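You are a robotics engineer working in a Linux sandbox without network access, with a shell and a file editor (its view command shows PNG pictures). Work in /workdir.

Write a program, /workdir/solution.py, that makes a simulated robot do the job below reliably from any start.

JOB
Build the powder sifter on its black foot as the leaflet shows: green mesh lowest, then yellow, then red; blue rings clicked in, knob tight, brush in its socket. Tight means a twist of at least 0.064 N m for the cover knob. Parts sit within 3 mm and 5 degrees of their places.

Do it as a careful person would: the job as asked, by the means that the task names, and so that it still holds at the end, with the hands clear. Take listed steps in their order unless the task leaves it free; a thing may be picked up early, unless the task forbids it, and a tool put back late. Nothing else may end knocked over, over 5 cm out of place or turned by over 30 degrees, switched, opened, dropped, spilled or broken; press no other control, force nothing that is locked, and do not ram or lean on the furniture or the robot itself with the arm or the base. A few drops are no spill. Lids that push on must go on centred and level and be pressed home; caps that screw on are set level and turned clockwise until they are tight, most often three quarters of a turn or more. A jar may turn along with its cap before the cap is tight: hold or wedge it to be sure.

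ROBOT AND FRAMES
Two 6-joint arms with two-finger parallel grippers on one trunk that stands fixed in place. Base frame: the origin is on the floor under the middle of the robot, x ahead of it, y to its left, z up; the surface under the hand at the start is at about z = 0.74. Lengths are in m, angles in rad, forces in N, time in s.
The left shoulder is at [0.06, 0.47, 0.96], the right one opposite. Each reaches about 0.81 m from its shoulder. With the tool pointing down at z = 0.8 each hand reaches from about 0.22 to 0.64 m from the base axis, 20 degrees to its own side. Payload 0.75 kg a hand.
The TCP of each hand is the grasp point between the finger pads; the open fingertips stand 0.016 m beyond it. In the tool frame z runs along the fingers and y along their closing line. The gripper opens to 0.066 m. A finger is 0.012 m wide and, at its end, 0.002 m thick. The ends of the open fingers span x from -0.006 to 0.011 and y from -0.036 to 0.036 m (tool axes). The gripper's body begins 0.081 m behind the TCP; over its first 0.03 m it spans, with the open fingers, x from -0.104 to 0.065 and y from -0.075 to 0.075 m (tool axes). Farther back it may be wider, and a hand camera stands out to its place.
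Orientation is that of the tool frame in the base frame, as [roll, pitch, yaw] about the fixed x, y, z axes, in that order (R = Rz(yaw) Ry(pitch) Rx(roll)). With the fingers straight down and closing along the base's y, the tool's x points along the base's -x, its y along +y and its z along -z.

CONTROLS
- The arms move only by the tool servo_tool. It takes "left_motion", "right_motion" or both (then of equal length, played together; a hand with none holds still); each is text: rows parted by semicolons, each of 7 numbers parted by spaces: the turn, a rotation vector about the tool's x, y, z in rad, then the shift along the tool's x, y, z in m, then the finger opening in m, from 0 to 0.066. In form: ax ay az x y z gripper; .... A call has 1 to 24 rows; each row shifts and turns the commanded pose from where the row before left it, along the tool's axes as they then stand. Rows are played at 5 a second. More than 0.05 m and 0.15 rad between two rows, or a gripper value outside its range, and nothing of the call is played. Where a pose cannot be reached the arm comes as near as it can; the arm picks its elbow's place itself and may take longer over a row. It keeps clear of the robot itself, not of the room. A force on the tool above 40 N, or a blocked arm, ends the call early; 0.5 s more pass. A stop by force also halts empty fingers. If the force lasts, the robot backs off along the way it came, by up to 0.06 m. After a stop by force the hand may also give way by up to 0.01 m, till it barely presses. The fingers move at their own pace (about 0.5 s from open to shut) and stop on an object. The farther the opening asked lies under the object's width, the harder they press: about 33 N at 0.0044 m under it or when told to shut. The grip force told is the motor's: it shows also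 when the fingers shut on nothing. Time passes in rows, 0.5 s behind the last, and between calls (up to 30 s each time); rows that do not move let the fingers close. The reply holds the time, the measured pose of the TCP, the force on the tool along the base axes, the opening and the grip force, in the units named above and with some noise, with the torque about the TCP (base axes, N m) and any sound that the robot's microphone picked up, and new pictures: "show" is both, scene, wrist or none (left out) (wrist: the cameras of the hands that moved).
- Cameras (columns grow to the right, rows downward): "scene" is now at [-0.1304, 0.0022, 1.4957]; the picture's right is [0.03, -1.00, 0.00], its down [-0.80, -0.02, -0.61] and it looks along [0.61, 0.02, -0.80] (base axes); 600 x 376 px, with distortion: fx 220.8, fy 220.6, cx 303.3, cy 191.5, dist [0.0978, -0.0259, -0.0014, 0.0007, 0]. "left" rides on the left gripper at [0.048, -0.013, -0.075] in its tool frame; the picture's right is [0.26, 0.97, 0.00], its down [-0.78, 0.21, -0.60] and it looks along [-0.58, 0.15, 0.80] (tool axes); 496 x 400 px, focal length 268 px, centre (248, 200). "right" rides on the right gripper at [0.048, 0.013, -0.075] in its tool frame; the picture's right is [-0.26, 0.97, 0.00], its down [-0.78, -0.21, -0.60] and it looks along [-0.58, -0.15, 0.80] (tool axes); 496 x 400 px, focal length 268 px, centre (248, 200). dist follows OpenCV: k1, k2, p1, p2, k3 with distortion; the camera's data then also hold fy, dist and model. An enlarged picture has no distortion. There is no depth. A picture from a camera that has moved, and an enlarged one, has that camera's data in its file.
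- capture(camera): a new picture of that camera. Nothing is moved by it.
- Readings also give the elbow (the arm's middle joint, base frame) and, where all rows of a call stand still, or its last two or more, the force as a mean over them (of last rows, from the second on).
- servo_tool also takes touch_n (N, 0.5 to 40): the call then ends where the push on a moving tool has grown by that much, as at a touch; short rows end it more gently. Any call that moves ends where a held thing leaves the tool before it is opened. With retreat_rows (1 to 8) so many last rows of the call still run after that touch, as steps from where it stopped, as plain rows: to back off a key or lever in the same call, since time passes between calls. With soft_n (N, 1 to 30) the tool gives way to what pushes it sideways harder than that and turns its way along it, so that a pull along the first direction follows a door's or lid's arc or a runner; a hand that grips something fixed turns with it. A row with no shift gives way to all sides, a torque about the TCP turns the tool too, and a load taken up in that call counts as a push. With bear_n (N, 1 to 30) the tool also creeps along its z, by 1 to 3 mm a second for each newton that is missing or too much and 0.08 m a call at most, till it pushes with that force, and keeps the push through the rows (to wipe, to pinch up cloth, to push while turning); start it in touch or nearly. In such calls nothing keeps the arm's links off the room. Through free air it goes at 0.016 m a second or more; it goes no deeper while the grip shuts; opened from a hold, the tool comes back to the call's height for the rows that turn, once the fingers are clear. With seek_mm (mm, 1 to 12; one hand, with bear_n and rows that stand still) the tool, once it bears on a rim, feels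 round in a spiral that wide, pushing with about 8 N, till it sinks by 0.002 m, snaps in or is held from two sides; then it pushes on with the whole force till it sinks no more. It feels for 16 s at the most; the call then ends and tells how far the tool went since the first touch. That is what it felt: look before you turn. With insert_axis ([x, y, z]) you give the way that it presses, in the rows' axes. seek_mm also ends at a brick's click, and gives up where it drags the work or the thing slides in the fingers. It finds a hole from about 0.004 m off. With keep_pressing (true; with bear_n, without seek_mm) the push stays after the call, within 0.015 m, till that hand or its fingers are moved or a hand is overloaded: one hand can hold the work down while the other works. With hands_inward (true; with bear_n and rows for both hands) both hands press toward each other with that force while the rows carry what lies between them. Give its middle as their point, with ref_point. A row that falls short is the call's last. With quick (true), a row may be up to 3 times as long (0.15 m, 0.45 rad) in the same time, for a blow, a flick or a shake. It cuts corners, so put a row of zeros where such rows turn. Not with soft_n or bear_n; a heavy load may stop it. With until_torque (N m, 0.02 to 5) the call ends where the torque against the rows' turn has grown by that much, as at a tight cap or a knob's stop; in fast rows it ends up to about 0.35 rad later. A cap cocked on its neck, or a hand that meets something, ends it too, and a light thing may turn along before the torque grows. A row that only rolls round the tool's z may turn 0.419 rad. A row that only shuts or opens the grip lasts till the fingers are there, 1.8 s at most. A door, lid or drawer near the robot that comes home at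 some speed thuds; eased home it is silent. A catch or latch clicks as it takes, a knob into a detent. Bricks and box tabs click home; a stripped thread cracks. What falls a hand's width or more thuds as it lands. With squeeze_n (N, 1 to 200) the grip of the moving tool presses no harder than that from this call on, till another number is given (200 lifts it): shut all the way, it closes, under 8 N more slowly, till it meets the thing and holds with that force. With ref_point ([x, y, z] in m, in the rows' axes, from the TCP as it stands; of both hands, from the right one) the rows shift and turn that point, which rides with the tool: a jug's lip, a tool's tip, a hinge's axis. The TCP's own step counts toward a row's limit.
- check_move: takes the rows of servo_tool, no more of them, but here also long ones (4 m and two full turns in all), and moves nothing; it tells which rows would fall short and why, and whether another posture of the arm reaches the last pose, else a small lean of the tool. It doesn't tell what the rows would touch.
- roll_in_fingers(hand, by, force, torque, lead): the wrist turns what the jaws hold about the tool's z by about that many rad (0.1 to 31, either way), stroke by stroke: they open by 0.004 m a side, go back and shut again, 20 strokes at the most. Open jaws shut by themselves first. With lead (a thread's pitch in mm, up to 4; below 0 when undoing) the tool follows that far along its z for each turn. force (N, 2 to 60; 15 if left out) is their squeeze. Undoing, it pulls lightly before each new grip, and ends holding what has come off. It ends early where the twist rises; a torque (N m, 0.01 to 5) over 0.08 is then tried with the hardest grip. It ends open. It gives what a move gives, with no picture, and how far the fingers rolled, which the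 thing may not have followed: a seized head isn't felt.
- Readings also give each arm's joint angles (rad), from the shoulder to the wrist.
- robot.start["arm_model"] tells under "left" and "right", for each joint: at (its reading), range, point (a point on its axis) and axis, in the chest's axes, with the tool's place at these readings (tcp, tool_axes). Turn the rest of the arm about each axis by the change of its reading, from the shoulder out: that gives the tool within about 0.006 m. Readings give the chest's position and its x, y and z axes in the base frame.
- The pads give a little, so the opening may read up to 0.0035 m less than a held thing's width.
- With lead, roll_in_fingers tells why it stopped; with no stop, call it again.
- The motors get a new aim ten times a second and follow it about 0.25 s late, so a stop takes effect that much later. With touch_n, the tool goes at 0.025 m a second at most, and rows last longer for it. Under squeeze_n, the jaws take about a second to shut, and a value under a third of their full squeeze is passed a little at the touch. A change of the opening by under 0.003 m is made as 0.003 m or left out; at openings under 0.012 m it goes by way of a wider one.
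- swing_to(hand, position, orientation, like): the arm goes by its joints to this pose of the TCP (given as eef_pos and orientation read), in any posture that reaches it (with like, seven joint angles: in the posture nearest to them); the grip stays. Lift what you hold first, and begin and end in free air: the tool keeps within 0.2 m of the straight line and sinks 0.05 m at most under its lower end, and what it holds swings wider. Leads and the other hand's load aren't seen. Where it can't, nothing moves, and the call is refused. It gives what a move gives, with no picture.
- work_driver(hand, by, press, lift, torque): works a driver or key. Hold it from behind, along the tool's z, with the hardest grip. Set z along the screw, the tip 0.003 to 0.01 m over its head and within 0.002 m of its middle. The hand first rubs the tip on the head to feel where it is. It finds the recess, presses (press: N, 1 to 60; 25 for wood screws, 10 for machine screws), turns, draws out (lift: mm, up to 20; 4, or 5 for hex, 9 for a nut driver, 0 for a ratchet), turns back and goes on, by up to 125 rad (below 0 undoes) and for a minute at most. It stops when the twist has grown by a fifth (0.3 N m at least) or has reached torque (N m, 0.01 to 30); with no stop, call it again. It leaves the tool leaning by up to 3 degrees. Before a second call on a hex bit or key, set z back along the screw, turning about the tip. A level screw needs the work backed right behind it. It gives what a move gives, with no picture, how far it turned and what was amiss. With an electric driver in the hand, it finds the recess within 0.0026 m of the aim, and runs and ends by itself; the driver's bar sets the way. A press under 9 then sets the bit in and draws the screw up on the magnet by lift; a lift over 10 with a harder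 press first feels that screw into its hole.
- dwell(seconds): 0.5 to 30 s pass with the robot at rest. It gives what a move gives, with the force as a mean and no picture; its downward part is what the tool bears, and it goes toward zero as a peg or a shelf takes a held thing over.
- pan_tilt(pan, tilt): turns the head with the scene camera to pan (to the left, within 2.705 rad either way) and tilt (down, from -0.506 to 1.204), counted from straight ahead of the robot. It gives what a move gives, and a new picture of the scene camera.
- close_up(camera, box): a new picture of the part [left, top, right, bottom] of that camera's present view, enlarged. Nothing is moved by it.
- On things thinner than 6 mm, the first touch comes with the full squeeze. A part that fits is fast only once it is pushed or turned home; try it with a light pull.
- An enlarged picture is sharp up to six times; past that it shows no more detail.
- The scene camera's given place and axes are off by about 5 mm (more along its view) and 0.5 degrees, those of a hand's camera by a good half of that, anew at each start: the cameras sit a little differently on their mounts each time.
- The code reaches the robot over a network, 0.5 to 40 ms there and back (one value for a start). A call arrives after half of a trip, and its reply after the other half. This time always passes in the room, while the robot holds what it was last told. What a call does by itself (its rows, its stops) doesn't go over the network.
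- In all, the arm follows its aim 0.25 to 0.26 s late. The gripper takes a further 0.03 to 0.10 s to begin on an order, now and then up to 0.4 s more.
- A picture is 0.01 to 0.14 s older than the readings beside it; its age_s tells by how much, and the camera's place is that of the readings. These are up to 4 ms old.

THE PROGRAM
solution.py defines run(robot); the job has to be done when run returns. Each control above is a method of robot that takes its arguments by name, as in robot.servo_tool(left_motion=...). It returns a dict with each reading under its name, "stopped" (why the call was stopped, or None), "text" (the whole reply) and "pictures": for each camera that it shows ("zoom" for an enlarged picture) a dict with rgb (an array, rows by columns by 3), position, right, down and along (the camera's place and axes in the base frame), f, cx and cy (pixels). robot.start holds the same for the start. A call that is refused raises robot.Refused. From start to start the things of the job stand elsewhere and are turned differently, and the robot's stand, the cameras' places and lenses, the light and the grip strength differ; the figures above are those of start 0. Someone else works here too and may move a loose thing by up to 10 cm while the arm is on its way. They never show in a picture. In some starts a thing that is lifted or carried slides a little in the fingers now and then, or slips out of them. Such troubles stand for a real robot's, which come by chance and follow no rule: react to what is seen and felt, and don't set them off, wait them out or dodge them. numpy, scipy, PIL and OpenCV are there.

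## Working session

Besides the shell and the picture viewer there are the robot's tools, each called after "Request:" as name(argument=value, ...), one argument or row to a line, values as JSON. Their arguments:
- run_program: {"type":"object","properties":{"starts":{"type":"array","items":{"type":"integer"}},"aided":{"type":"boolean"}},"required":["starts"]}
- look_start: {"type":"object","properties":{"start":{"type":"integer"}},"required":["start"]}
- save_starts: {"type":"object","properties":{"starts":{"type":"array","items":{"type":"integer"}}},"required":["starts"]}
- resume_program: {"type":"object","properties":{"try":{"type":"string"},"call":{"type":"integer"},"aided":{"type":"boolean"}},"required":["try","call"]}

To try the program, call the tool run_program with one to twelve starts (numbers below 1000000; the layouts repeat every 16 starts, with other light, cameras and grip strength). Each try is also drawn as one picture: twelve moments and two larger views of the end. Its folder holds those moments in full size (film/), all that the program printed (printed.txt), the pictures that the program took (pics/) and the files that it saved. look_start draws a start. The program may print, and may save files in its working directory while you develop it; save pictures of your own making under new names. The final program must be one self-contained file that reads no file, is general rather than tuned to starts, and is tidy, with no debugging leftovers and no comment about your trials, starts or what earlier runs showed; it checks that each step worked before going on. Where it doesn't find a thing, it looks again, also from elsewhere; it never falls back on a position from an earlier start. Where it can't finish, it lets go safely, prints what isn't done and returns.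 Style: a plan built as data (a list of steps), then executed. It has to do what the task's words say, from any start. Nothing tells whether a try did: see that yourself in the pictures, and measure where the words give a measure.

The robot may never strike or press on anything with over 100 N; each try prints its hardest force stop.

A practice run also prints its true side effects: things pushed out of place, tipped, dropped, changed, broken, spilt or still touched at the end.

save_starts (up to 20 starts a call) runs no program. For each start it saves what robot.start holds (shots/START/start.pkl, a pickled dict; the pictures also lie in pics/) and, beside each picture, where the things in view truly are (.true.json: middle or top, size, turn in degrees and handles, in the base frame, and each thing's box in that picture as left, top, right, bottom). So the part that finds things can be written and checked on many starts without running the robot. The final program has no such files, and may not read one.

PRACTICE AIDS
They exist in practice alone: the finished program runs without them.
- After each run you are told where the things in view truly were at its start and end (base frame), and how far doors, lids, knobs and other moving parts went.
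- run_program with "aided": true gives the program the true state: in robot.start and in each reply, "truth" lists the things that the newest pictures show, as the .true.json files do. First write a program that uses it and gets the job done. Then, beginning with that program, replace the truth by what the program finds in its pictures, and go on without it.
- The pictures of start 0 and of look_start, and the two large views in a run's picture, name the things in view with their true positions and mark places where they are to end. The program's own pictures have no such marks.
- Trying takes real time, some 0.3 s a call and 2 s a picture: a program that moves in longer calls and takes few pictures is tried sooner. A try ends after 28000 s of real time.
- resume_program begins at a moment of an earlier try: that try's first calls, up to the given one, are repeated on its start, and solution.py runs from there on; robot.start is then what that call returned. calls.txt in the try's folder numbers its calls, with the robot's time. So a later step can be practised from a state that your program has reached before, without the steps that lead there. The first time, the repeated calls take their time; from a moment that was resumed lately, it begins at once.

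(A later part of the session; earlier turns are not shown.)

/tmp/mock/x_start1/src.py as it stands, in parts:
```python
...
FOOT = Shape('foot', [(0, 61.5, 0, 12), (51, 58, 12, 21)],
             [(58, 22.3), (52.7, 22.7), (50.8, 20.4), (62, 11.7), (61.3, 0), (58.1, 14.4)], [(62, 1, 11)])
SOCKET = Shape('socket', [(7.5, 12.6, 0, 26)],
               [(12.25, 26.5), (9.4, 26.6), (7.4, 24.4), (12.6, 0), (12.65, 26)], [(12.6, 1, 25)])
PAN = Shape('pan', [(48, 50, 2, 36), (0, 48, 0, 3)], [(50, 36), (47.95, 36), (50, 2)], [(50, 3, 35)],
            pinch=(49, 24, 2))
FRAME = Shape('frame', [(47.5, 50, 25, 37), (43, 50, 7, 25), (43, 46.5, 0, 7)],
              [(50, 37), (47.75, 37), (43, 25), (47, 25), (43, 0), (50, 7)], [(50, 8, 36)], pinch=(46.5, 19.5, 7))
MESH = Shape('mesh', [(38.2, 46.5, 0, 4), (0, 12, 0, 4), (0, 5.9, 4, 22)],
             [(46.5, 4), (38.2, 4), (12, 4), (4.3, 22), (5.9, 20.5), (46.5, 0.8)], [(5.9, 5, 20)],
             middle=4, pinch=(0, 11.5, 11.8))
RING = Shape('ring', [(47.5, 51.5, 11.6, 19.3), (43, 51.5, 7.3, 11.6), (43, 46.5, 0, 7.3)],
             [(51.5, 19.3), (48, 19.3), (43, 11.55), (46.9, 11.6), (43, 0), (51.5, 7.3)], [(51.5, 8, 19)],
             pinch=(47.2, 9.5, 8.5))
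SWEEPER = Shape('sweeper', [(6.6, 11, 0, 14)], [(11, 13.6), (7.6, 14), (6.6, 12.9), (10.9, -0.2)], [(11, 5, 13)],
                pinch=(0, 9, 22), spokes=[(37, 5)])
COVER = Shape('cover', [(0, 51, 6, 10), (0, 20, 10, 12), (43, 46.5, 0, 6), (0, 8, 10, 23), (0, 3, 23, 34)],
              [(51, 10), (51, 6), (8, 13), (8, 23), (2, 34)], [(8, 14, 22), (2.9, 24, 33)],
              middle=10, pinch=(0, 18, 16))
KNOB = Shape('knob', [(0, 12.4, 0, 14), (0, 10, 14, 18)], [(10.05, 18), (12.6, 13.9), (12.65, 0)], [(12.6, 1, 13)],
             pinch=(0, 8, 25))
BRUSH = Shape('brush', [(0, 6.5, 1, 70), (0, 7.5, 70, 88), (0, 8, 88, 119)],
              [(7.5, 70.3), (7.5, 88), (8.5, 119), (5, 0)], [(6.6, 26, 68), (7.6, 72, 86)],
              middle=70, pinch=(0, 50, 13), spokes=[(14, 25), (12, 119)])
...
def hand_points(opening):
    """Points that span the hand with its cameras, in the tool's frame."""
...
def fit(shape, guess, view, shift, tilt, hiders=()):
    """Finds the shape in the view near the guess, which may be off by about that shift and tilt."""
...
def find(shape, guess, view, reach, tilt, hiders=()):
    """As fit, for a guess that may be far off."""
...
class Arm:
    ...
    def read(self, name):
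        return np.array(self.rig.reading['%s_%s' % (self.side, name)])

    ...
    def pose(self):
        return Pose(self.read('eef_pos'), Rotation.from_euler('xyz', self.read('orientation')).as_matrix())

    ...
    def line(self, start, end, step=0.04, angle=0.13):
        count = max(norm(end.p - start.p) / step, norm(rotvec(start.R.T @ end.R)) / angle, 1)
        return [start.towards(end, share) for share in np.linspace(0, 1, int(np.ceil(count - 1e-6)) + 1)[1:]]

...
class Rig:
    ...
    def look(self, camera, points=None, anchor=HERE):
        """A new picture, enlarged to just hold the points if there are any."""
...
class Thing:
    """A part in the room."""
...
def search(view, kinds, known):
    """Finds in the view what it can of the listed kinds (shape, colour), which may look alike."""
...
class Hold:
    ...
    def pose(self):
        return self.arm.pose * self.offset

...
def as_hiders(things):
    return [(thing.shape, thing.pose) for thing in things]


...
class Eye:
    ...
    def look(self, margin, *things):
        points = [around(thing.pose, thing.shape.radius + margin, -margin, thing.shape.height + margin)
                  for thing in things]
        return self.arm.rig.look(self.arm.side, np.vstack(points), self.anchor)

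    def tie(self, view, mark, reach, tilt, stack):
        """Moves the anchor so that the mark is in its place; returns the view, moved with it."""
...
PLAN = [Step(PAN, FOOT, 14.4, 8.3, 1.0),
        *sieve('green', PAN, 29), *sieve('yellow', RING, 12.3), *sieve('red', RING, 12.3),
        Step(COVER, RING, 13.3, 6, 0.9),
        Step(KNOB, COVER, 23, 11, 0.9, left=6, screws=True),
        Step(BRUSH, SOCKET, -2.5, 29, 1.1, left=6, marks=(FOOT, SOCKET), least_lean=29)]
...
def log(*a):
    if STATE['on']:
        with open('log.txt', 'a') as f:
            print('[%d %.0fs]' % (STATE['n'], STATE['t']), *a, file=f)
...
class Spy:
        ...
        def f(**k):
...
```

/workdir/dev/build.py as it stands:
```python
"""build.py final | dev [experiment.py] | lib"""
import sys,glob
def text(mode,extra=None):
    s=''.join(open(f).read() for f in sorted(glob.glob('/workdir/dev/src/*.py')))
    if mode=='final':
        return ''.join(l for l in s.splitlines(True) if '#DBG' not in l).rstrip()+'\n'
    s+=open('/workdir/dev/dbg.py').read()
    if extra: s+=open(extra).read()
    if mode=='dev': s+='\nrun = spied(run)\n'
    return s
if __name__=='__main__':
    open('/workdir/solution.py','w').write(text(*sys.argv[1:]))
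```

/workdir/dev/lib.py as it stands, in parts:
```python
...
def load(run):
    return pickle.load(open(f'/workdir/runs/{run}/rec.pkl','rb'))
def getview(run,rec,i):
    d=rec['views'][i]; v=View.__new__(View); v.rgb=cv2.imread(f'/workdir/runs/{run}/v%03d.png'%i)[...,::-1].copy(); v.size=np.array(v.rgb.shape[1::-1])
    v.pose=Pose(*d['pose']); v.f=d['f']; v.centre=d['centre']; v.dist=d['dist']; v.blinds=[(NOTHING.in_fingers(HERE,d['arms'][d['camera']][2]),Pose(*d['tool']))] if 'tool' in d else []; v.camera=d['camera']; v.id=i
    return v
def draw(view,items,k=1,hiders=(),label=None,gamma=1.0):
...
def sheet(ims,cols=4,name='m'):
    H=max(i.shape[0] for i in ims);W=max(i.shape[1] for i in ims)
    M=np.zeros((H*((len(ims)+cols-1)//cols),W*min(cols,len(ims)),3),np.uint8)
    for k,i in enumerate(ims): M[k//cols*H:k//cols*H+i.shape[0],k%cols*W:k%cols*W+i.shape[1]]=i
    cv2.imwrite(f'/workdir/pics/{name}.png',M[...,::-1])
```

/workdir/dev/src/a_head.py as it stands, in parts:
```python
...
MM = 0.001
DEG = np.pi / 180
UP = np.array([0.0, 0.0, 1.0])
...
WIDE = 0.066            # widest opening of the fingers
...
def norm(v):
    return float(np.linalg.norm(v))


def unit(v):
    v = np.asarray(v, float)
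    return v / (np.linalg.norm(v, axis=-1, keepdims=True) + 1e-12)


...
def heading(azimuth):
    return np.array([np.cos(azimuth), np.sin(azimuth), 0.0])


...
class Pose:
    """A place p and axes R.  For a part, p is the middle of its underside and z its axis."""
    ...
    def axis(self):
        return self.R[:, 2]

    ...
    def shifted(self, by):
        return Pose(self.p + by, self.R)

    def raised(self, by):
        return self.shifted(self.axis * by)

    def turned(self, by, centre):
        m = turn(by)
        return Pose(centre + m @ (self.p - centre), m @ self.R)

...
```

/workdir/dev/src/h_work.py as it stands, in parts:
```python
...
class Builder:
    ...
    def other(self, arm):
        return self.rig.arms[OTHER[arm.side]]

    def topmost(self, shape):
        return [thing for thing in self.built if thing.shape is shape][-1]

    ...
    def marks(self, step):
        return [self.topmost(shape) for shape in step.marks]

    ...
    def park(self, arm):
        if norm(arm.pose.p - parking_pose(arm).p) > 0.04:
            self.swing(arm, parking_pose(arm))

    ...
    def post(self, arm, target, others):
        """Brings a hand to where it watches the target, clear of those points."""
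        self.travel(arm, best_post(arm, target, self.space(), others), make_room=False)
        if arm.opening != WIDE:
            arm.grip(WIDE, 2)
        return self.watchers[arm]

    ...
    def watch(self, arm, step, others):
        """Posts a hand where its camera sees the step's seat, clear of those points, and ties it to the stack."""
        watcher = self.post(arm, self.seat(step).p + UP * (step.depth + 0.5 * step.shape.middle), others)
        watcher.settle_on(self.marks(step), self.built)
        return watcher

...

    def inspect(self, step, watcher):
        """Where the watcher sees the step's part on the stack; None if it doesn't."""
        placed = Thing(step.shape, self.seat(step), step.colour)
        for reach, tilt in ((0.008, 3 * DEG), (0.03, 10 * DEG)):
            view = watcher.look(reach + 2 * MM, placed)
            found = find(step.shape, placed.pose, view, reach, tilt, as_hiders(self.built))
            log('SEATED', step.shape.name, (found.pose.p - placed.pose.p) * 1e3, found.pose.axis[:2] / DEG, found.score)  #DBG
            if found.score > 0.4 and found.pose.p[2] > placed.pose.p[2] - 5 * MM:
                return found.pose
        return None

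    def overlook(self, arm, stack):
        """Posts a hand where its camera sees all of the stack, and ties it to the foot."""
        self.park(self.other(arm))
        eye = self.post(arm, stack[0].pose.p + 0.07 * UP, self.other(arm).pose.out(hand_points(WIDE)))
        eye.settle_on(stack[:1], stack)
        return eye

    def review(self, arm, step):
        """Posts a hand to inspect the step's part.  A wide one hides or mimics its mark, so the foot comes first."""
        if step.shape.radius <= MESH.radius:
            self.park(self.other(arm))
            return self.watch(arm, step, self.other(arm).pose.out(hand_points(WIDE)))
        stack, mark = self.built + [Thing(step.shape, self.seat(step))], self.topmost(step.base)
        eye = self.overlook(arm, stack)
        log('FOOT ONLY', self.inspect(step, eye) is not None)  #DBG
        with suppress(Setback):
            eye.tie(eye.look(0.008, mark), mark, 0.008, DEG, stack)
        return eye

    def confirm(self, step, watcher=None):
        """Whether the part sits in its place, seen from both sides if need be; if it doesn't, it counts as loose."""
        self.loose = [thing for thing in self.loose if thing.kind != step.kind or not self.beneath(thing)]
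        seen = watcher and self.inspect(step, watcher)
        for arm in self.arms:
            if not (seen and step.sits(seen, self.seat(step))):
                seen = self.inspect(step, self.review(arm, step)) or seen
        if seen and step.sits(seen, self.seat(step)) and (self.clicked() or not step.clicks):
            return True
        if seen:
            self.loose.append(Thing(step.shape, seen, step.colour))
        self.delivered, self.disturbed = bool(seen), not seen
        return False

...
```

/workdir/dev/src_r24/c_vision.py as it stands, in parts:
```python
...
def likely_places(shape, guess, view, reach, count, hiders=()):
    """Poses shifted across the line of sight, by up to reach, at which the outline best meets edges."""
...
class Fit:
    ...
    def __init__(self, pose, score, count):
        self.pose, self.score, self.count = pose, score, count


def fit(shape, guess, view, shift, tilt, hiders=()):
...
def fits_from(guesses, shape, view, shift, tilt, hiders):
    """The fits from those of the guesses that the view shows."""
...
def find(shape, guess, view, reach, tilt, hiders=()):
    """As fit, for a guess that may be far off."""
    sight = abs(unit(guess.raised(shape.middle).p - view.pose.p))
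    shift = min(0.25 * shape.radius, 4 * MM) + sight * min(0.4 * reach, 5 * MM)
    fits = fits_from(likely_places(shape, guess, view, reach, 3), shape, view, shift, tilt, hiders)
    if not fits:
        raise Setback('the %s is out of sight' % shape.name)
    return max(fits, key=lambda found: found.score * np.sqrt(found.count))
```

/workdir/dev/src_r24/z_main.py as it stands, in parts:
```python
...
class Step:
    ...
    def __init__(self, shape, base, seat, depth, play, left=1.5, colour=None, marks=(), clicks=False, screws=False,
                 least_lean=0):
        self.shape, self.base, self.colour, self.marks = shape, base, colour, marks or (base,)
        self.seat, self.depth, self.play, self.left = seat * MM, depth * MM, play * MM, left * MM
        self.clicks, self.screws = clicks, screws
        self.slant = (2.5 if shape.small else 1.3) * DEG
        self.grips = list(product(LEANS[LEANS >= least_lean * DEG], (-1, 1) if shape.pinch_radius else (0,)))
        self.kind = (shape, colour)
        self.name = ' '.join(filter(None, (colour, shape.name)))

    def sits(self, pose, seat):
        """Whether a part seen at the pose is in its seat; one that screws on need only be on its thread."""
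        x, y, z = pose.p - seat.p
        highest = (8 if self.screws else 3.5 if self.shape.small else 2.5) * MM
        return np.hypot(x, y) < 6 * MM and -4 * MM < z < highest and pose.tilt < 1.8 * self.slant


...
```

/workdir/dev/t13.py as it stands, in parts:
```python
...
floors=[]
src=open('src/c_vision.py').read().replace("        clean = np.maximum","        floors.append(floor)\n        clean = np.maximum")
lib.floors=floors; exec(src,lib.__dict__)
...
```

View /workdir/pics/m.png

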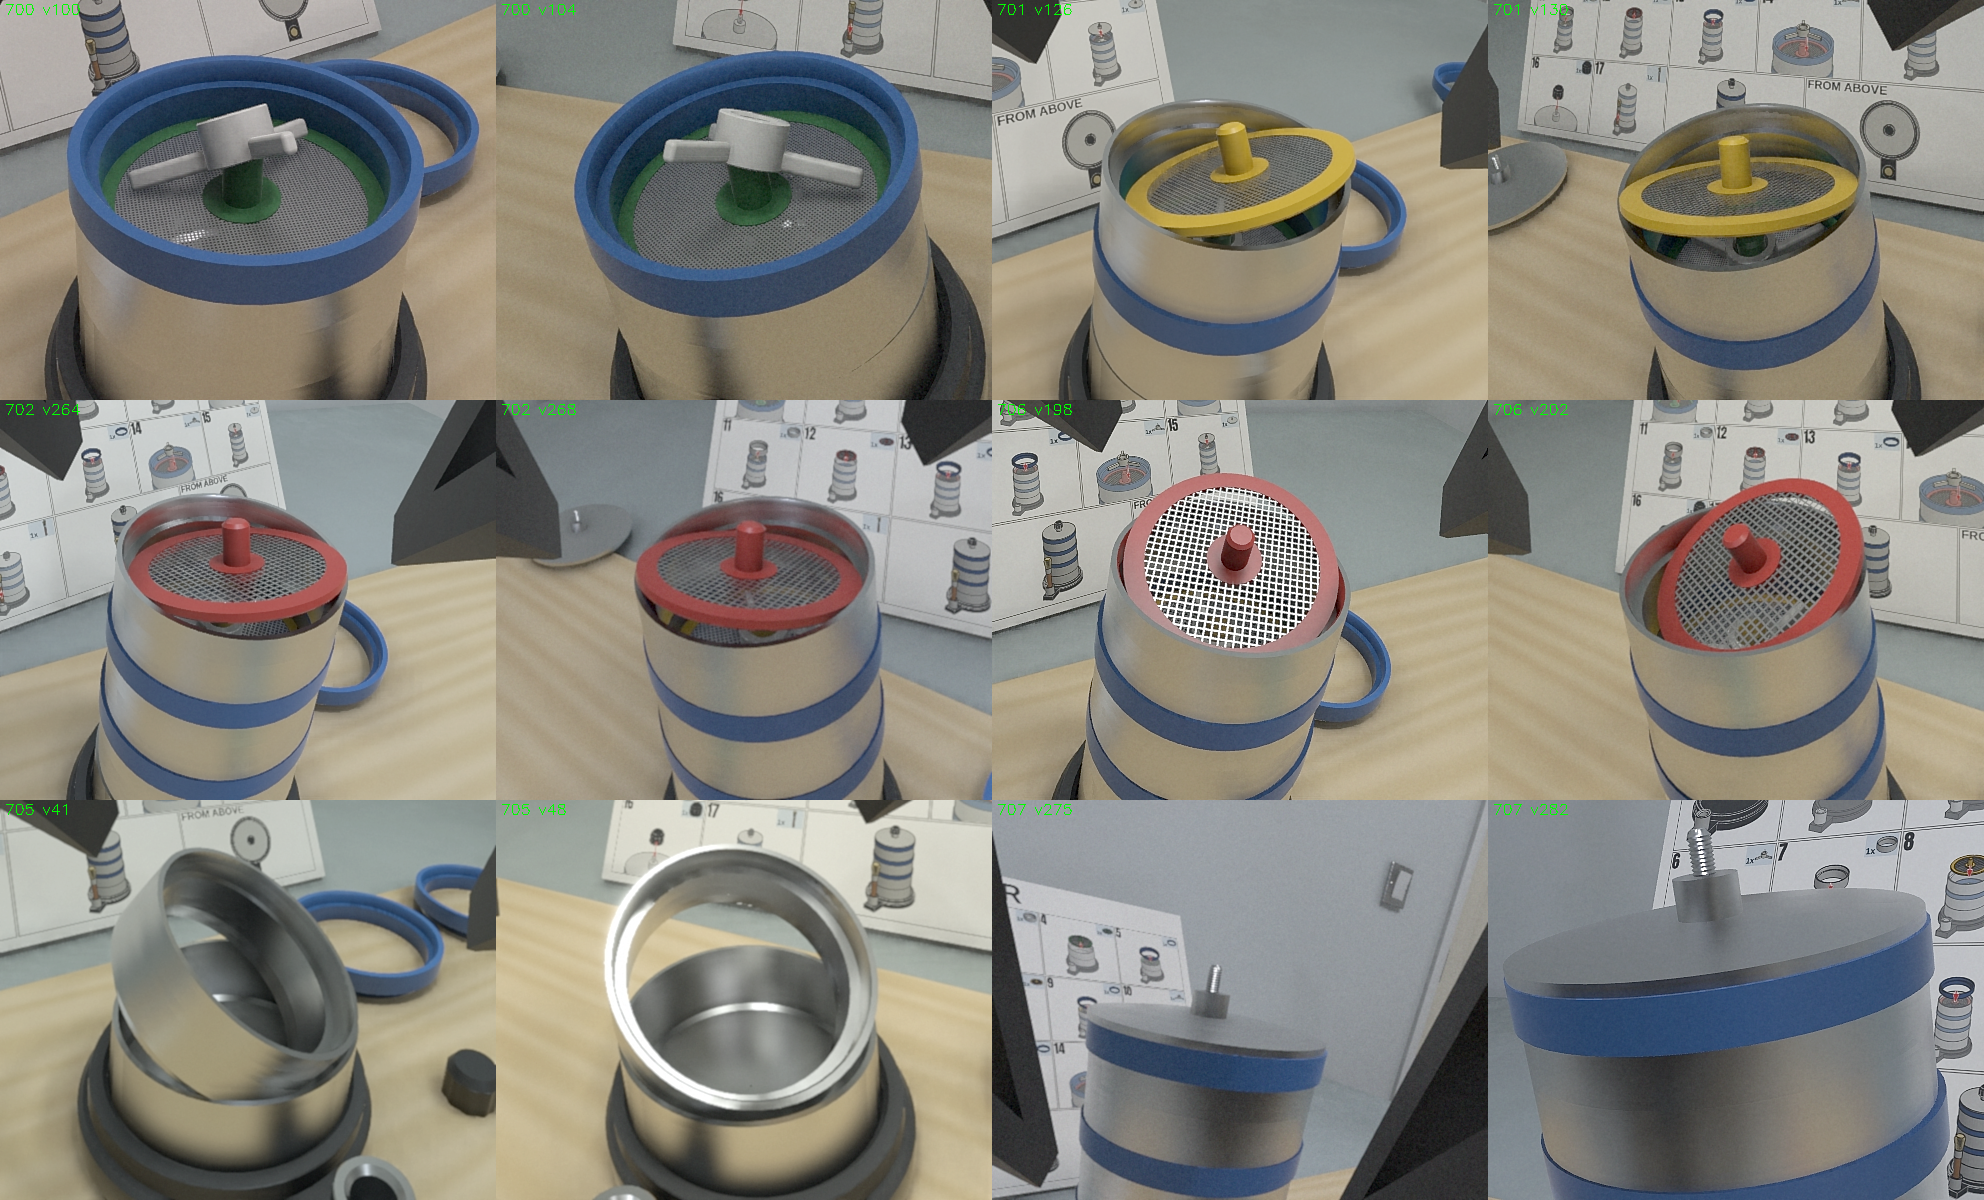

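```bash
cd /workdir/dev; cat > t45.py <<'E'
from lib import *
import sys,time
SH={s.name:s for s in (FOOT,SOCKET,PAN,FRAME,MESH,RING,SWEEPER,COVER,KNOB,BRUSH)}
def askew(shape, seat, view, hiders, tilts=(16,36), n=8, reach=0.02, tol=8):
    guesses=[seat.turned(t*DEG*heading(a), seat.p).shifted(UP*0.4*shape.radius*np.sin(t*DEG)) for t in tilts for a in np.arange(n)*2*np.pi/n]
    out=[]
    for g in guesses:
        try: out.append(find(shape,g,view,reach,tol*DEG,hiders))
        except Setback: pass
    return max(out,key=lambda f:f.score*np.sqrt(f.count))
if __name__=='__main__':
  ims=[]
  for s,calls in ((700,(232,239)),(701,(300,307)),(702,(636,643)),(706,(470,477)),(705,(93,103)),(702,(252,258))):
    run='026_start%d'%s; rec=load(run)
    for c in calls:
        i=[k for k,v in enumerate(rec['views']) if v['call']<=c][-1]
        v=getview(run,rec,i)
        f0=[f for f in rec['fits'] if f['view']==i-1][0]; shape=SH[f0['shape']]
        hiders=[(SH[n],Pose(*p)) for n,p in f0['hiders']]
        step=[st for st in PLAN if st.shape is shape and any(h[0] is st.base for h in hiders)][-1]
        seat=[p for sh,p in hiders if sh is step.base][-1].raised(step.seat)
        t=time.time(); f=askew(shape,seat,v,hiders)
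        print(s,i,shape.name,(f.pose.p-seat.p)*1e3,f.pose.axis[:2]/DEG,'%.2f'%f.score,f.count,'%.1fs'%(time.time()-t))
        ims.append(draw(v,[(shape,f.pose)],hiders=hiders,label='%d v%d %.2f'%(s,i,f.score),gamma=0.7))
  sheet(ims,4)
E
python t45.py
```

```text
700 100 sweeper [-1.148   1.125  13.4759] [35.094  -6.3342] 0.49 74 1.3s
700 104 sweeper [3.5108 2.5355 9.9636] [32.3526 -5.2019] 0.44 97 1.3s
701 126 mesh [-6.3889 -3.6403  5.8694] [22.1749  7.2888] 0.75 329 3.4s
701 130 mesh [-6.5486 -2.143   5.904 ] [22.1694  7.5465] 0.66 363 3.7s
702 264 mesh [-3.8919 -0.994   4.8419] [17.303  0.837] 0.68 327 4.0s
702 268 mesh [-3.8681  0.892   4.7527] [17.278   0.5162] 0.53 342 3.8s
706 198 mesh [16.1351  6.4817 24.1459] [ 23.9686 -16.3674] 0.48 334 4.1s
706 202 mesh [ 7.3134 -3.2157  5.6491] [-19.4163  11.3364] 0.58 300 4.3s
705 41 frame [ 7.1093 10.4188  7.8504] [-20.0855 -23.771 ] 0.51 514 4.7s
705 48 frame [7.9181 9.8583 7.8796] [-22.9631 -22.8375] 0.58 598 4.7s
702 109 sweeper [29.9994 -5.2527  6.4237] [-22.9274   5.8418] 0.68 108 1.6s
702 113 sweeper [30.6154 -9.2455  6.1497] [-23.8859   6.5424] 0.58 114 1.6s
```

View /workdir/pics/m.png

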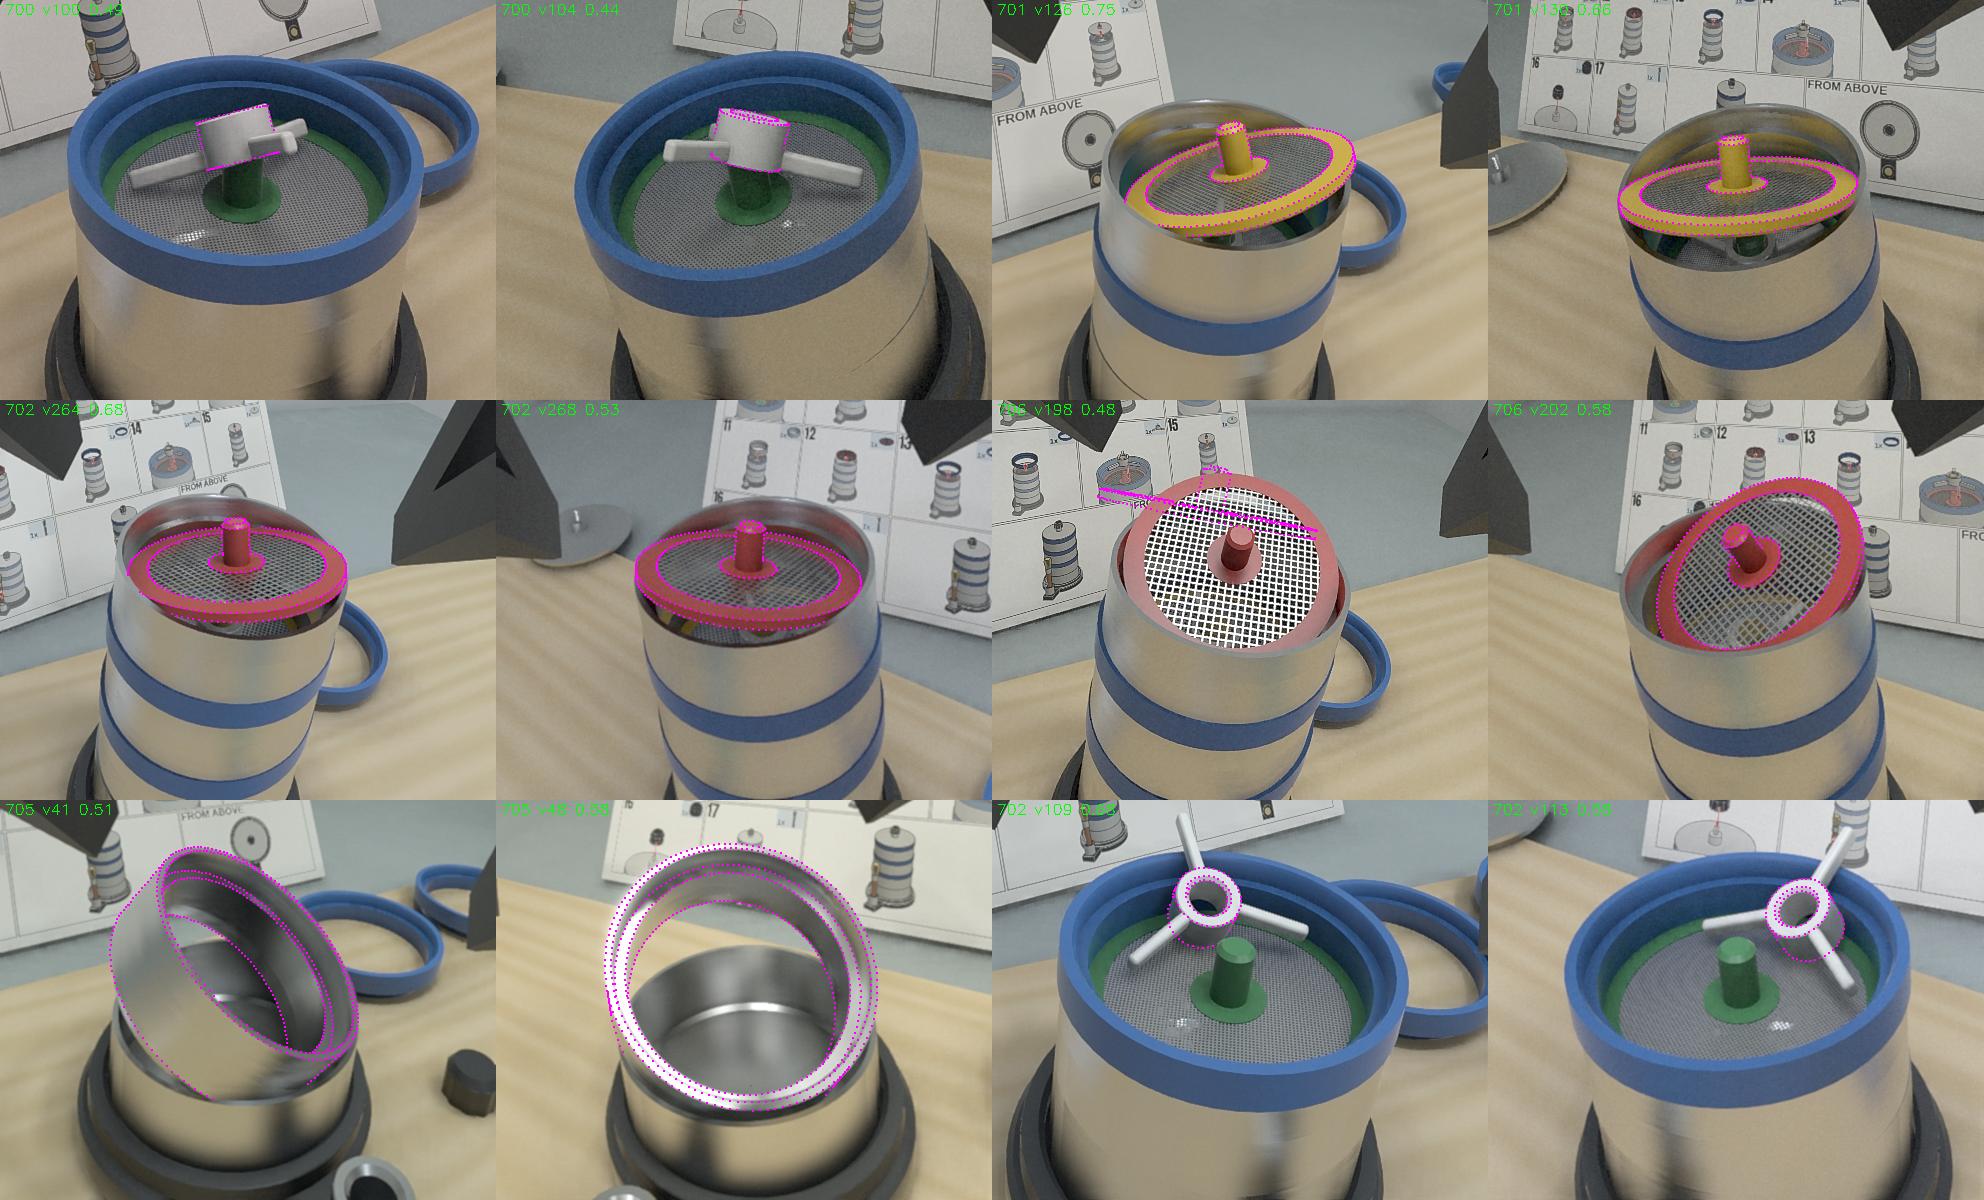

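```bash
cd /workdir/dev; cat > t46.py <<'E'
from t45 import *
import re,sys
for run in sys.argv[1:]:
    rec=load(run); L=open(f'/workdir/runs/{run}/log.txt').read().split('\n')
    steps=[int(l.split()[0][1:]) for l in L if ' STEP ' in l]+[9999]
    for k,step in enumerate(PLAN):
        if step.shape is BRUSH or k>=len(steps)-1: continue
        mark=step.marks[0]
        fs=[f for f in rec['fits'] if f['shape']==mark.name and f['view']>=0 and steps[k]<rec['views'][f['view']]['call']<steps[k+1] and abs(np.max(f['tilt'])-4*DEG)<1e-6]
        if not fs: continue
        i=fs[0]['view']; f0=max([f for f in fs if f['view']==i],key=lambda f:f['score'])
        v=getview(run,rec,i); mp=Pose(*f0['pose'])
        seat=mp.raised(step.seat if mark is step.base else (4-4.7)*MM)
        hiders=[(mark,mp)]+([(MESH,mp.raised(-4.7*MM))] if mark is RING else [])
        out=[]
        for g in [seat.turned(t*DEG*heading(a), seat.p).shifted(UP*0.4*step.shape.radius*np.sin(t*DEG)) for t,n in ((0,1),(16,8),(36,8)) for a in np.arange(n)*2*np.pi/n]:
            try: out.append(find(step.shape,g,v,0.03 if not out else 0.02,8*DEG,hiders))
            except Setback: pass
        out=[f for f in out if f.pose.p[2]>seat.p[2]-5*MM]
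        f=max(out,key=lambda f:f.score*np.sqrt(f.count))
        print(run,i,'%-8s'%step.shape.name,'%.2f'%f.score,f.count,np.round((f.pose.p-seat.p)*1e3),np.round(f.pose.axis[:2]/DEG),'facing %.2f'%(f.pose.axis@unit(v.pose.p-f.pose.p)),flush=True)
E
(python t46.py 024_start496 024_start499 024_start503 > /tmp/a.txt &  python t46.py 024_start506 024_start508 024_start511 > /tmp/b.txt; wait); cat /tmp/a.txt /tmp/b.txt | sort -k3,3 -k4,4r | awk '{if (c[$3]++<6) print}'
```

```text
024_start511 242 cover    0.47 249 [-1. -3. -2.] [-0. -0.] facing 0.59
024_start506 229 cover    0.46 246 [-1. -3. -2.] [1. 0.] facing 0.61
024_start499 226 cover    0.45 252 [-1. -3. -2.] [ 0. -0.] facing 0.59
024_start503 254 cover    0.45 243 [ 0. -0. -2.] [0. 2.] facing 0.58
024_start508 223 cover    0.44 249 [-1. -3. -2.] [-0.  0.] facing 0.60
024_start496 231 cover    0.43 249 [-0.  3. -2.] [ 0. -0.] facing 0.60
024_start508 34 frame    0.69 363 [ 0. -1. 17.] [31. -0.] facing 0.13
024_start503 112 frame    0.66 349 [ 4. 18.  0.] [36.  4.] facing 0.14
024_start499 47 frame    0.58 347 [22. 14. 16.] [32. -1.] facing 0.14
024_start496 98 frame    0.54 349 [ 6. 16.  3.] [37.  4.] facing 0.14
024_start496 33 frame    0.53 347 [15.  8. 19.] [34.  3.] facing 0.14
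024_start506 33 frame    0.53 347 [-5.  2. 11.] [37. -1.] facing 0.15
024_start496 255 knob     0.46 89 [ 6. -5. 13.] [ -1. -25.] facing 0.05
024_start508 237 knob     0.33 69 [-10.  -9.  14.] [ -2. -33.] facing -0.00
024_start503 266 knob     0.31 83 [-18. -16.  17.] [49.  4.] facing 0.06
024_start506 240 knob     0.31 88 [-10.   6.   4.] [ -6. -31.] facing 0.11
024_start499 236 knob     0.30 86 [-3.  0.  2.] [ 11. -31.] facing 0.07
024_start511 253 knob     0.29 82 [-12.  -2.   2.] [  1. -35.] facing 0.07
024_start506 103 mesh     0.35 338 [-3.  5. 12.] [-0.  0.] facing 0.57
024_start506 180 mesh     0.34 346 [-6.  8. 16.] [ 1. -1.] facing 0.55
024_start508 46 mesh     0.34 296 [25. -1. 28.] [ 16. -19.] facing 0.01
024_start496 109 mesh     0.33 343 [ 2. 16. 21.] [ 0. -2.] facing 0.55
024_start508 166 mesh     0.33 339 [-3.  9. 15.] [ 1. -1.] facing 0.55
024_start508 106 mesh     0.32 330 [-2.  7. 13.] [ 0. -1.] facing 0.55
024_start496 21 pan      0.57 317 [30. 10. 26.] [31.  3.] facing 0.13
024_start503 22 pan      0.47 349 [-11.  20.  37.] [34.  2.] facing 0.14
024_start508 21 pan      0.47 262 [26.  2. 45.] [45.  2.] facing 0.15
024_start499 21 pan      0.27 157 [-19.  19.  26.] [ 6. 34.] facing -0.09
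024_start511 21 pan      0.26 349 [14.  6. 18.] [ -7. -37.] facing 0.14
024_start506 21 pan      0.17 319 [-7. -6.  6.] [ 26. -22.] facing 0.66
024_start508 61 ring     0.65 310 [ 4.  4. 12.] [33.  2.] facing 0.07
024_start506 124 ring     0.64 283 [10. 18.  7.] [38. -3.] facing 0.08
024_start499 72 ring     0.58 330 [21. 15. 15.] [33.  0.] facing 0.08
024_start508 119 ring     0.45 296 [ 7. 19. -4.] [38.  1.] facing 0.07
024_start503 139 ring     0.41 288 [ 6. 19.  1.] [37.  4.] facing 0.08
024_start506 198 ring     0.40 318 [-17.  -9.  15.] [48.  2.] facing 0.08
024_start499 209 sweeper  0.65 38 [ 6. -3. 10.] [ 19. -30.] facing -0.00
024_start506 212 sweeper  0.60 63 [-0. -9. 17.] [  3. -31.] facing 0.05
024_start508 133 sweeper  0.59 50 [ 9. -7. 18.] [ 14. -30.] facing -0.00
024_start511 160 sweeper  0.58 51 [-9. 15. 15.] [-3. 34.] facing -0.01
024_start499 154 sweeper  0.57 50 [-7. 14. 16.] [-1. 34.] facing -0.03
024_start508 193 sweeper  0.57 57 [-16.   4.  19.] [-16.  31.] facing -0.01
```

```bash
cd /workdir/runs; for n in pan frame mesh ring sweeper cover knob brush; do echo -n "$n: "; grep -h "SEATED $n" 02[2-4]_start*/log.txt | awk '{print $NF}' | sort -n | python -c "
import sys,numpy as np
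a=np.array([float(x) for x in sys.stdin]); print(len(a), np.round(a[:8],2), np.round(np.percentile(a,[25,50,75]),2))"; done; cat /tmp/a.txt /tmp/b.txt | awk '$NF>0.22' | sort -k3,3 -k4,4r | awk '{if (c[$3]++<3) print}'
```

```text
pan: 36 [0.47 0.48 0.51 0.51 0.52 0.53 0.55 0.56] [0.57 0.61 0.66]
frame: 109 [0.4  0.41 0.47 0.49 0.49 0.49 0.49 0.49] [0.56 0.61 0.66]
mesh: 110 [0.38 0.4  0.41 0.42 0.42 0.44 0.44 0.44] [0.52 0.58 0.66]
ring: 108 [0.52 0.52 0.55 0.55 0.56 0.57 0.58 0.58] [0.65 0.7  0.74]
sweeper: 108 [0.43 0.47 0.47 0.48 0.5  0.5  0.5  0.5 ] [0.56 0.6  0.65]
cover: 36 [0.43 0.45 0.46 0.46 0.46 0.46 0.48 0.49] [0.5  0.52 0.58]
knob: 44 [0.37 0.41 0.42 0.43 0.45 0.45 0.46 0.46] [0.5  0.55 0.58]
brush: 43 [0.57 0.57 0.57 0.58 0.59 0.61 0.61 0.62] [0.62 0.64 0.67]
024_start511 242 cover    0.47 249 [-1. -3. -2.] [-0. -0.] facing 0.59
024_start506 229 cover    0.46 246 [-1. -3. -2.] [1. 0.] facing 0.61
024_start499 226 cover    0.45 252 [-1. -3. -2.] [ 0. -0.] facing 0.59
024_start511 33 frame    0.22 510 [14. -5.  5.] [13.  5.] facing 0.60
024_start496 155 frame    0.19 414 [  4. -13.  -3.] [37.  2.] facing 0.34
024_start506 103 mesh     0.35 338 [-3.  5. 12.] [-0.  0.] facing 0.57
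024_start506 180 mesh     0.34 346 [-6.  8. 16.] [ 1. -1.] facing 0.55
024_start496 109 mesh     0.33 343 [ 2. 16. 21.] [ 0. -2.] facing 0.55
024_start506 21 pan      0.17 319 [-7. -6.  6.] [ 26. -22.] facing 0.66
024_start499 195 ring     0.31 441 [0. 8. 2.] [ 11. -21.] facing 0.26
024_start508 178 ring     0.29 454 [-2. 10.  1.] [  7. -19.] facing 0.27
024_start503 197 ring     0.26 482 [ 2.  8. -3.] [  3. -17.] facing 0.41
```

```bash
cd /workdir/dev; cat > t47.py <<'E'
from t45 import *
import re,sys
for run in sys.argv[1:]:
    rec=load(run); L=open(f'/workdir/runs/{run}/log.txt').read().split('\n')
    for k,l in enumerate(L):
        m=re.search(r'SEATED (pan|frame|ring|cover)',l)
        if not m: continue
        n=int(re.search(r'fit#(\d+)',L[k-1]).group(1)); f0=rec['fits'][n]; shape=SH[f0['shape']]
        v=getview(run,rec,f0['view'])
        hiders=[(SH[n],Pose(*p)) for n,p in f0['hiders']]
        bases={PAN:(FOOT,),FRAME:(PAN,RING),RING:(FRAME,),COVER:(RING,)}[shape]
        base=[h for h in hiders if h[0] in bases][-1]
        try: b=fit(base[0],base[1],v,MM,0.3*DEG,[h for h in hiders if h is not base]).score
        except Setback: b=-1
        print(run,f0['view'],shape.name,'%.2f %.2f %.2f'%(float(l.split()[-1]),b,float(l.split()[-1])-b))
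E
cd ../runs; R=$(ls -d 024_start* 026_start*); cd ../dev; (python t47.py $(echo $R | cut -d' ' -f1-10) > /tmp/c.txt &  python t47.py $(echo $R | cut -d' ' -f11-) > /tmp/d.txt; wait); cat /tmp/c.txt /tmp/d.txt | sort -k3,3 -k6,6n | awk '{if (c[$3]++<9) print}'
```

```text
026_start707 274 cover 0.35 0.27 0.08
026_start707 278 cover 0.37 0.28 0.09
026_start707 277 cover 0.37 0.25 0.11
026_start707 275 cover 0.41 0.27 0.14
024_start508 231 cover 0.50 0.33 0.17
024_start503 261 cover 0.46 0.25 0.21
024_start506 236 cover 0.52 0.30 0.22
024_start496 238 cover 0.50 0.26 0.24
024_start509 215 cover 0.52 0.27 0.25
026_start705 50 frame 0.20 0.54 -0.33
026_start705 47 frame 0.20 0.53 -0.32
026_start705 48 frame 0.28 0.51 -0.24
026_start705 51 frame 0.29 0.50 -0.21
026_start705 40 frame 0.18 0.37 -0.19
026_start705 43 frame 0.18 0.36 -0.18
026_start705 44 frame 0.21 0.37 -0.16
026_start705 41 frame 0.22 0.37 -0.14
026_start705 108 frame 0.18 0.13 0.05
024_start511 28 pan 0.47 0.30 0.16
024_start496 28 pan 0.53 0.34 0.19
024_start499 29 pan 0.59 0.38 0.21
026_start700 27 pan 0.59 0.37 0.22
024_start504 29 pan 0.51 0.28 0.23
026_start701 29 pan 0.58 0.34 0.23
026_start700 29 pan 0.61 0.38 0.24
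024_start498 29 pan 0.60 0.35 0.25
026_start705 30 pan 0.54 0.29 0.25
026_start707 163 ring 0.59 0.32 0.27
026_start707 161 ring 0.59 0.31 0.28
026_start704 289 ring 0.69 0.40 0.30
026_start703 222 ring 0.76 0.44 0.32
024_start496 197 ring 0.61 0.28 0.33
024_start511 219 ring 0.57 0.24 0.33
026_start704 287 ring 0.70 0.37 0.33
026_start707 247 ring 0.59 0.26 0.33
026_start707 72 ring 0.55 0.22 0.33
```

```bash
cd /workdir/dev; python - <<'E'
p='src/c_vision.py'; s=open(p).read()
s=s.rstrip('\n')+'''


def find_askew(shape, seat, view, hiders):
    """The fits of a part that may have come to rest aslant over its seat; not edge-on, where it suits any line."""
    slants = [np.zeros(3)] + [tilt * DEG * heading(way * DEG) for tilt, way in product((16, 36), range(0, 360, 45))]
    poses = [seat.turned(slant, seat.p).shifted(0.4 * shape.radius * norm(slant) * UP) for slant in slants]
    guesses = [guess for pose in poses for guess in likely_places(shape, pose, view, 0.03, 3)]
    shift = min(0.25 * shape.radius, 4 * MM) + 5 * MM * abs(unit(seat.p - view.pose.p))
    return [found for found in fits_from(guesses, shape, view, shift, 8 * DEG, hiders)
            if found.pose.axis @ unit(view.pose.p - found.pose.p) > 0.22]
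'''
s=s.replace('''        self.pose, self.score, self.count = pose, score, count
''','''        self.pose, self.score, self.count = pose, score, count
        self.merit = score * np.sqrt(count)
''').replace("key=lambda found: found.score * np.sqrt(found.count))","key=lambda found: found.merit)")
open(p,'w').write(s)

p='src/h_work.py'; s=open(p).read()
old=s[s.index("    def inspect(self, step, watcher):"):s.index("    def overlook(")]
new='''    def inspect(self, step, watcher):
        """Where the watcher sees the step's part on the stack, seated or askew; None if it doesn't."""
        placed, base, hiders = Thing(step.shape, self.seat(step)), self.topmost(step.base), as_hiders(self.built)
        view = watcher.look(0.01, placed)
        found = find(step.shape, placed.pose, view, 0.008, 3 * DEG, hiders)
        bare = fit(base.shape, base.pose, view, MM, 0.3 * DEG, hiders).score if step.covers else 0
        log('SEATED', step.shape.name, (found.pose.p - placed.pose.p) * 1e3, found.pose.axis[:2] / DEG, 'bare %.2f' % bare, found.score)  #DBG
        if found.score > max(bare, 0.4) and step.sits(found.pose, placed.pose):
            return found.pose
        fits = [found for found in find_askew(step.shape, placed.pose, watcher.look(0.032, placed), hiders)
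                if found.score > max(bare, 0.4) and found.pose.p[2] > placed.pose.p[2] - 5 * MM]
        for found in sorted(fits, key=lambda found: found.merit)[-1:]: log('ASKEW', step.shape.name, (found.pose.p - placed.pose.p) * 1e3, found.pose.axis[:2] / DEG, found.score)  #DBG
        return max(fits, key=lambda found: found.merit).pose if fits else None

'''
s=s.replace(old,new)
old=s[s.index("    def review(self, arm, step):"):s.index("    def confirm(")]
new='''    def review(self, arm, step):
        """Posts a hand to inspect the step's part.  If that may hide or mimic its base, the foot is seen first."""
        self.park(self.other(arm))
        others = self.other(arm).pose.out(hand_points(WIDE))
        if not step.covers:
            return self.watch(arm, step, others)
        stack, base = self.built + [Thing(step.shape, self.seat(step))], self.topmost(step.base)
        self.overlook(arm, stack)
        eye = self.post(arm, stack[-1].middle, others)
        with suppress(Setback):
            eye.tie(eye.look(0.01, base), base, 0.01, DEG, stack)
        return eye

'''
s=s.replace(old,new)
open(p,'w').write(s)
p='src/z_main.py'; s=open(p).read()
s=s.replace("""        self.clicks, self.screws = clicks, screws
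""","""        self.clicks, self.screws = clicks, screws
        self.covers = shape.radius > MESH.radius        # whether it hides the rims of its base
""")
open(p,'w').write(s)
E
grep -n "sqrt(.*count" src/*.py; cat src/f_survey.py
```

```text
src/c_vision.py:214:        self.merit = score * np.sqrt(count)


# ------------------------------------------------------------------ survey

class Chart:
    """A view laid out on a level plane, without the leaflet and what the known things, the foot first, cover."""
    CORNER, CELL, CELLS = np.array([0.14, -0.72]), 1.5 * MM, (460, 920)
    CHANNELS = {'red': ([0], [1, 2]), 'green': ([1], [0, 2]), 'blue': ([2], [0, 1]), 'yellow': ([0, 1], [2])}

    def __init__(self, view, level, known):
        self.places = np.dstack([np.moveaxis(np.indices(self.CELLS), 0, -1) * self.CELL + self.CORNER,
                                 np.full(self.CELLS, level)])
        pixels = view.project(self.places)
        self.rgb = sample(cv2.GaussianBlur(view.rgb.astype(np.float32), (0, 0), 0.8), pixels)
        shown = np.ones(view.rgb.shape[:2], np.float32)
        for thing in known:
            corners = view.project(around(thing.pose, 1.04 * thing.shape.radius + 2 * MM, 0, thing.shape.height))
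            cv2.fillConvexPoly(shown, cv2.convexHull(np.clip(corners, -9999, 9999).astype(np.int32)), 0)
        self.free = sample(shown, pixels) * view.holds(pixels)
        if known:
            offsets = self.places - known[0].pose.p
            self.free[(offsets[..., 0] > LEAFLET[0]) & (abs(offsets[..., 1]) < 0.25)] = 0

    def mean(self, values, inner, outer, wave=np.ones_like):
        """The mean over an annulus about each cell, weighted by a function of the angle."""
        half = int(outer / self.CELL)
        x, y = (np.indices((2 * half + 1,) * 2) - half) * self.CELL
        ring = (np.hypot(x, y) >= inner) & (np.hypot(x, y) <= outer)
        kernel = ring * wave(np.arctan2(y, x)) / ring.sum()
        return cv2.filter2D(np.float32(values * self.free), -1, np.float32(kernel), borderType=cv2.BORDER_CONSTANT)

    def tinted(self, colour, inner, outer):
        strong, weak = self.CHANNELS[colour]
        tint = (self.rgb[..., strong].min(-1) - self.rgb[..., weak].max(-1)) / (self.rgb.sum(-1) + 25)
        usual = max(np.percentile(tint[self.free > 0], 88), 0)
        return self.mean(np.clip((tint - usual - 0.05) / 0.08, 0, 1), inner, outer)

    def standing_out(self, tones, sign, inner, outer):
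        """How much lighter, or with a negative sign darker, a patch is than what lies round it."""
        usual = cv2.medianBlur(np.uint8(tones), int((3 * outer + 0.03) / self.CELL) | 1)
        contrast = np.clip(3 * (sign * np.log((tones + 10) / (usual + 10.0)) - 0.15), 0, 1)
        return self.mean(contrast, inner, outer) - self.mean(contrast, 1.5 * outer, 1.5 * outer + 0.016)

    def roundness(self, inner, outer):
        across, along = (cv2.Sobel(np.sqrt(self.rgb), cv2.CV_32F, *order) for order in ((0, 1), (1, 0)))
        power = (across ** 2 + along ** 2).sum(-1)
        power += 12 * np.median(power[self.free > 0]) + 1e-6
        return (self.mean((across ** 2 - along ** 2).sum(-1) / power, inner, outer, lambda a: np.cos(2 * a))
                + self.mean(2 * (across * along).sum(-1) / power, inner, outer, lambda a: np.sin(2 * a)))

    def evidence(self, shape, colour):
        """How much each cell looks like the middle of such a part."""
        if shape is MESH:
            return self.tinted(colour, 0.036, 0.05)
        if shape is RING:
            return self.tinted('blue', 0.04, 0.056)
        if shape is BRUSH:
            return self.tinted('red', 0, 0.018)
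        if shape is SWEEPER:
            return self.standing_out(self.rgb.min(-1), 1, 0.006, 0.012) * np.maximum(self.roundness(0.004, 0.015), 0)
        if shape in (FOOT, KNOB):
            return (self.standing_out(self.rgb.max(-1), -1, 0, shape.radius)
                    * np.maximum(self.roundness(0.8 * shape.radius, shape.radius + 0.008), 0))
        return self.roundness(0.04, 0.06)

    def peaks(self, shape, colour, count):
        """The most evident places of such a part, each with its evidence."""
        if self.free.mean() < 0.01:
            return []
        evidence, places = self.evidence(shape, colour), []
        while len(places) < count and evidence.max() > 0.02:
            top = np.unravel_index(evidence.argmax(), evidence.shape)
            places.append((evidence[top], self.places[top]))
            cv2.circle(evidence, (int(top[1]), int(top[0])), int((shape.radius + 0.02) / self.CELL), 0, -1)
        return places


def search(view, kinds, known):
    """Finds in the view what it can of the listed kinds (shape, colour), which may look alike."""
    kinds, options, things = list(kinds), [], []
    hiders = [(thing.shape, thing.pose) for thing in known]
    for shape, colour in dict.fromkeys(kinds):
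        height = {BRUSH: 0.048, MESH: 0.004, COVER: 0.01}.get(shape, min(0.7 * shape.height, 0.018))
        chart = Chart(view, BOARD + height, known)
        spread = np.array([1, 1, 0.5]) * np.clip(0.25 * shape.height + 0.08 * shape.radius, 0.004, 0.01)
        tilt = (0.5 if shape in (FOOT, BRUSH) else 9) * DEG
        least = 0.27 if shape is COVER else 0.33        # the cover is as grey as the table
        count = kinds.count((shape, colour)) if colour else len(kinds) + (2 if shape.radius > 0.03 else 5)
        for weight, place in chart.peaks(shape, colour, count):
            guesses = [Pose(place - height * UP)]
            if shape in (FRAME, PAN, COVER):
                guesses += likely_places(shape, guesses[0], view, 0.025, 1)
            for found in fits_from(guesses, shape, view, spread, tilt, hiders):
                log('   option', shape.name, '%.2f' % weight, place[:2], found.pose.p, '%.0f deg %.2f n %d' % (found.pose.tilt / DEG, found.score, found.count))  #DBG
                if found.count > 0.35 * len(outline(shape, found.pose, view, anywhere=True)[0]):
                    options.append((weight * (found.score - least) * found.count, Thing(shape, found.pose, colour)))
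    for merit, thing in sorted(options, key=lambda option: -option[0]):
        alone = all(norm(thing.middle[:2] - other.middle[:2]) > 0.8 * (thing.shape.radius + other.shape.radius)
                    for other in things)
        if merit > 0 and alone and thing.kind in kinds:
            kinds.remove(thing.kind)
            things.append(thing)
    return things


def survey(view, kinds, known):
    """As search, for any kinds; the plainest are found first and then no longer mislead."""
    things = []
    for alike in ([MESH], [RING], [BRUSH], [FRAME, PAN, COVER], [KNOB], [SWEEPER]):
        things += search(view, [kind for kind in kinds if kind[0] in alike], known + things)
    return things
```

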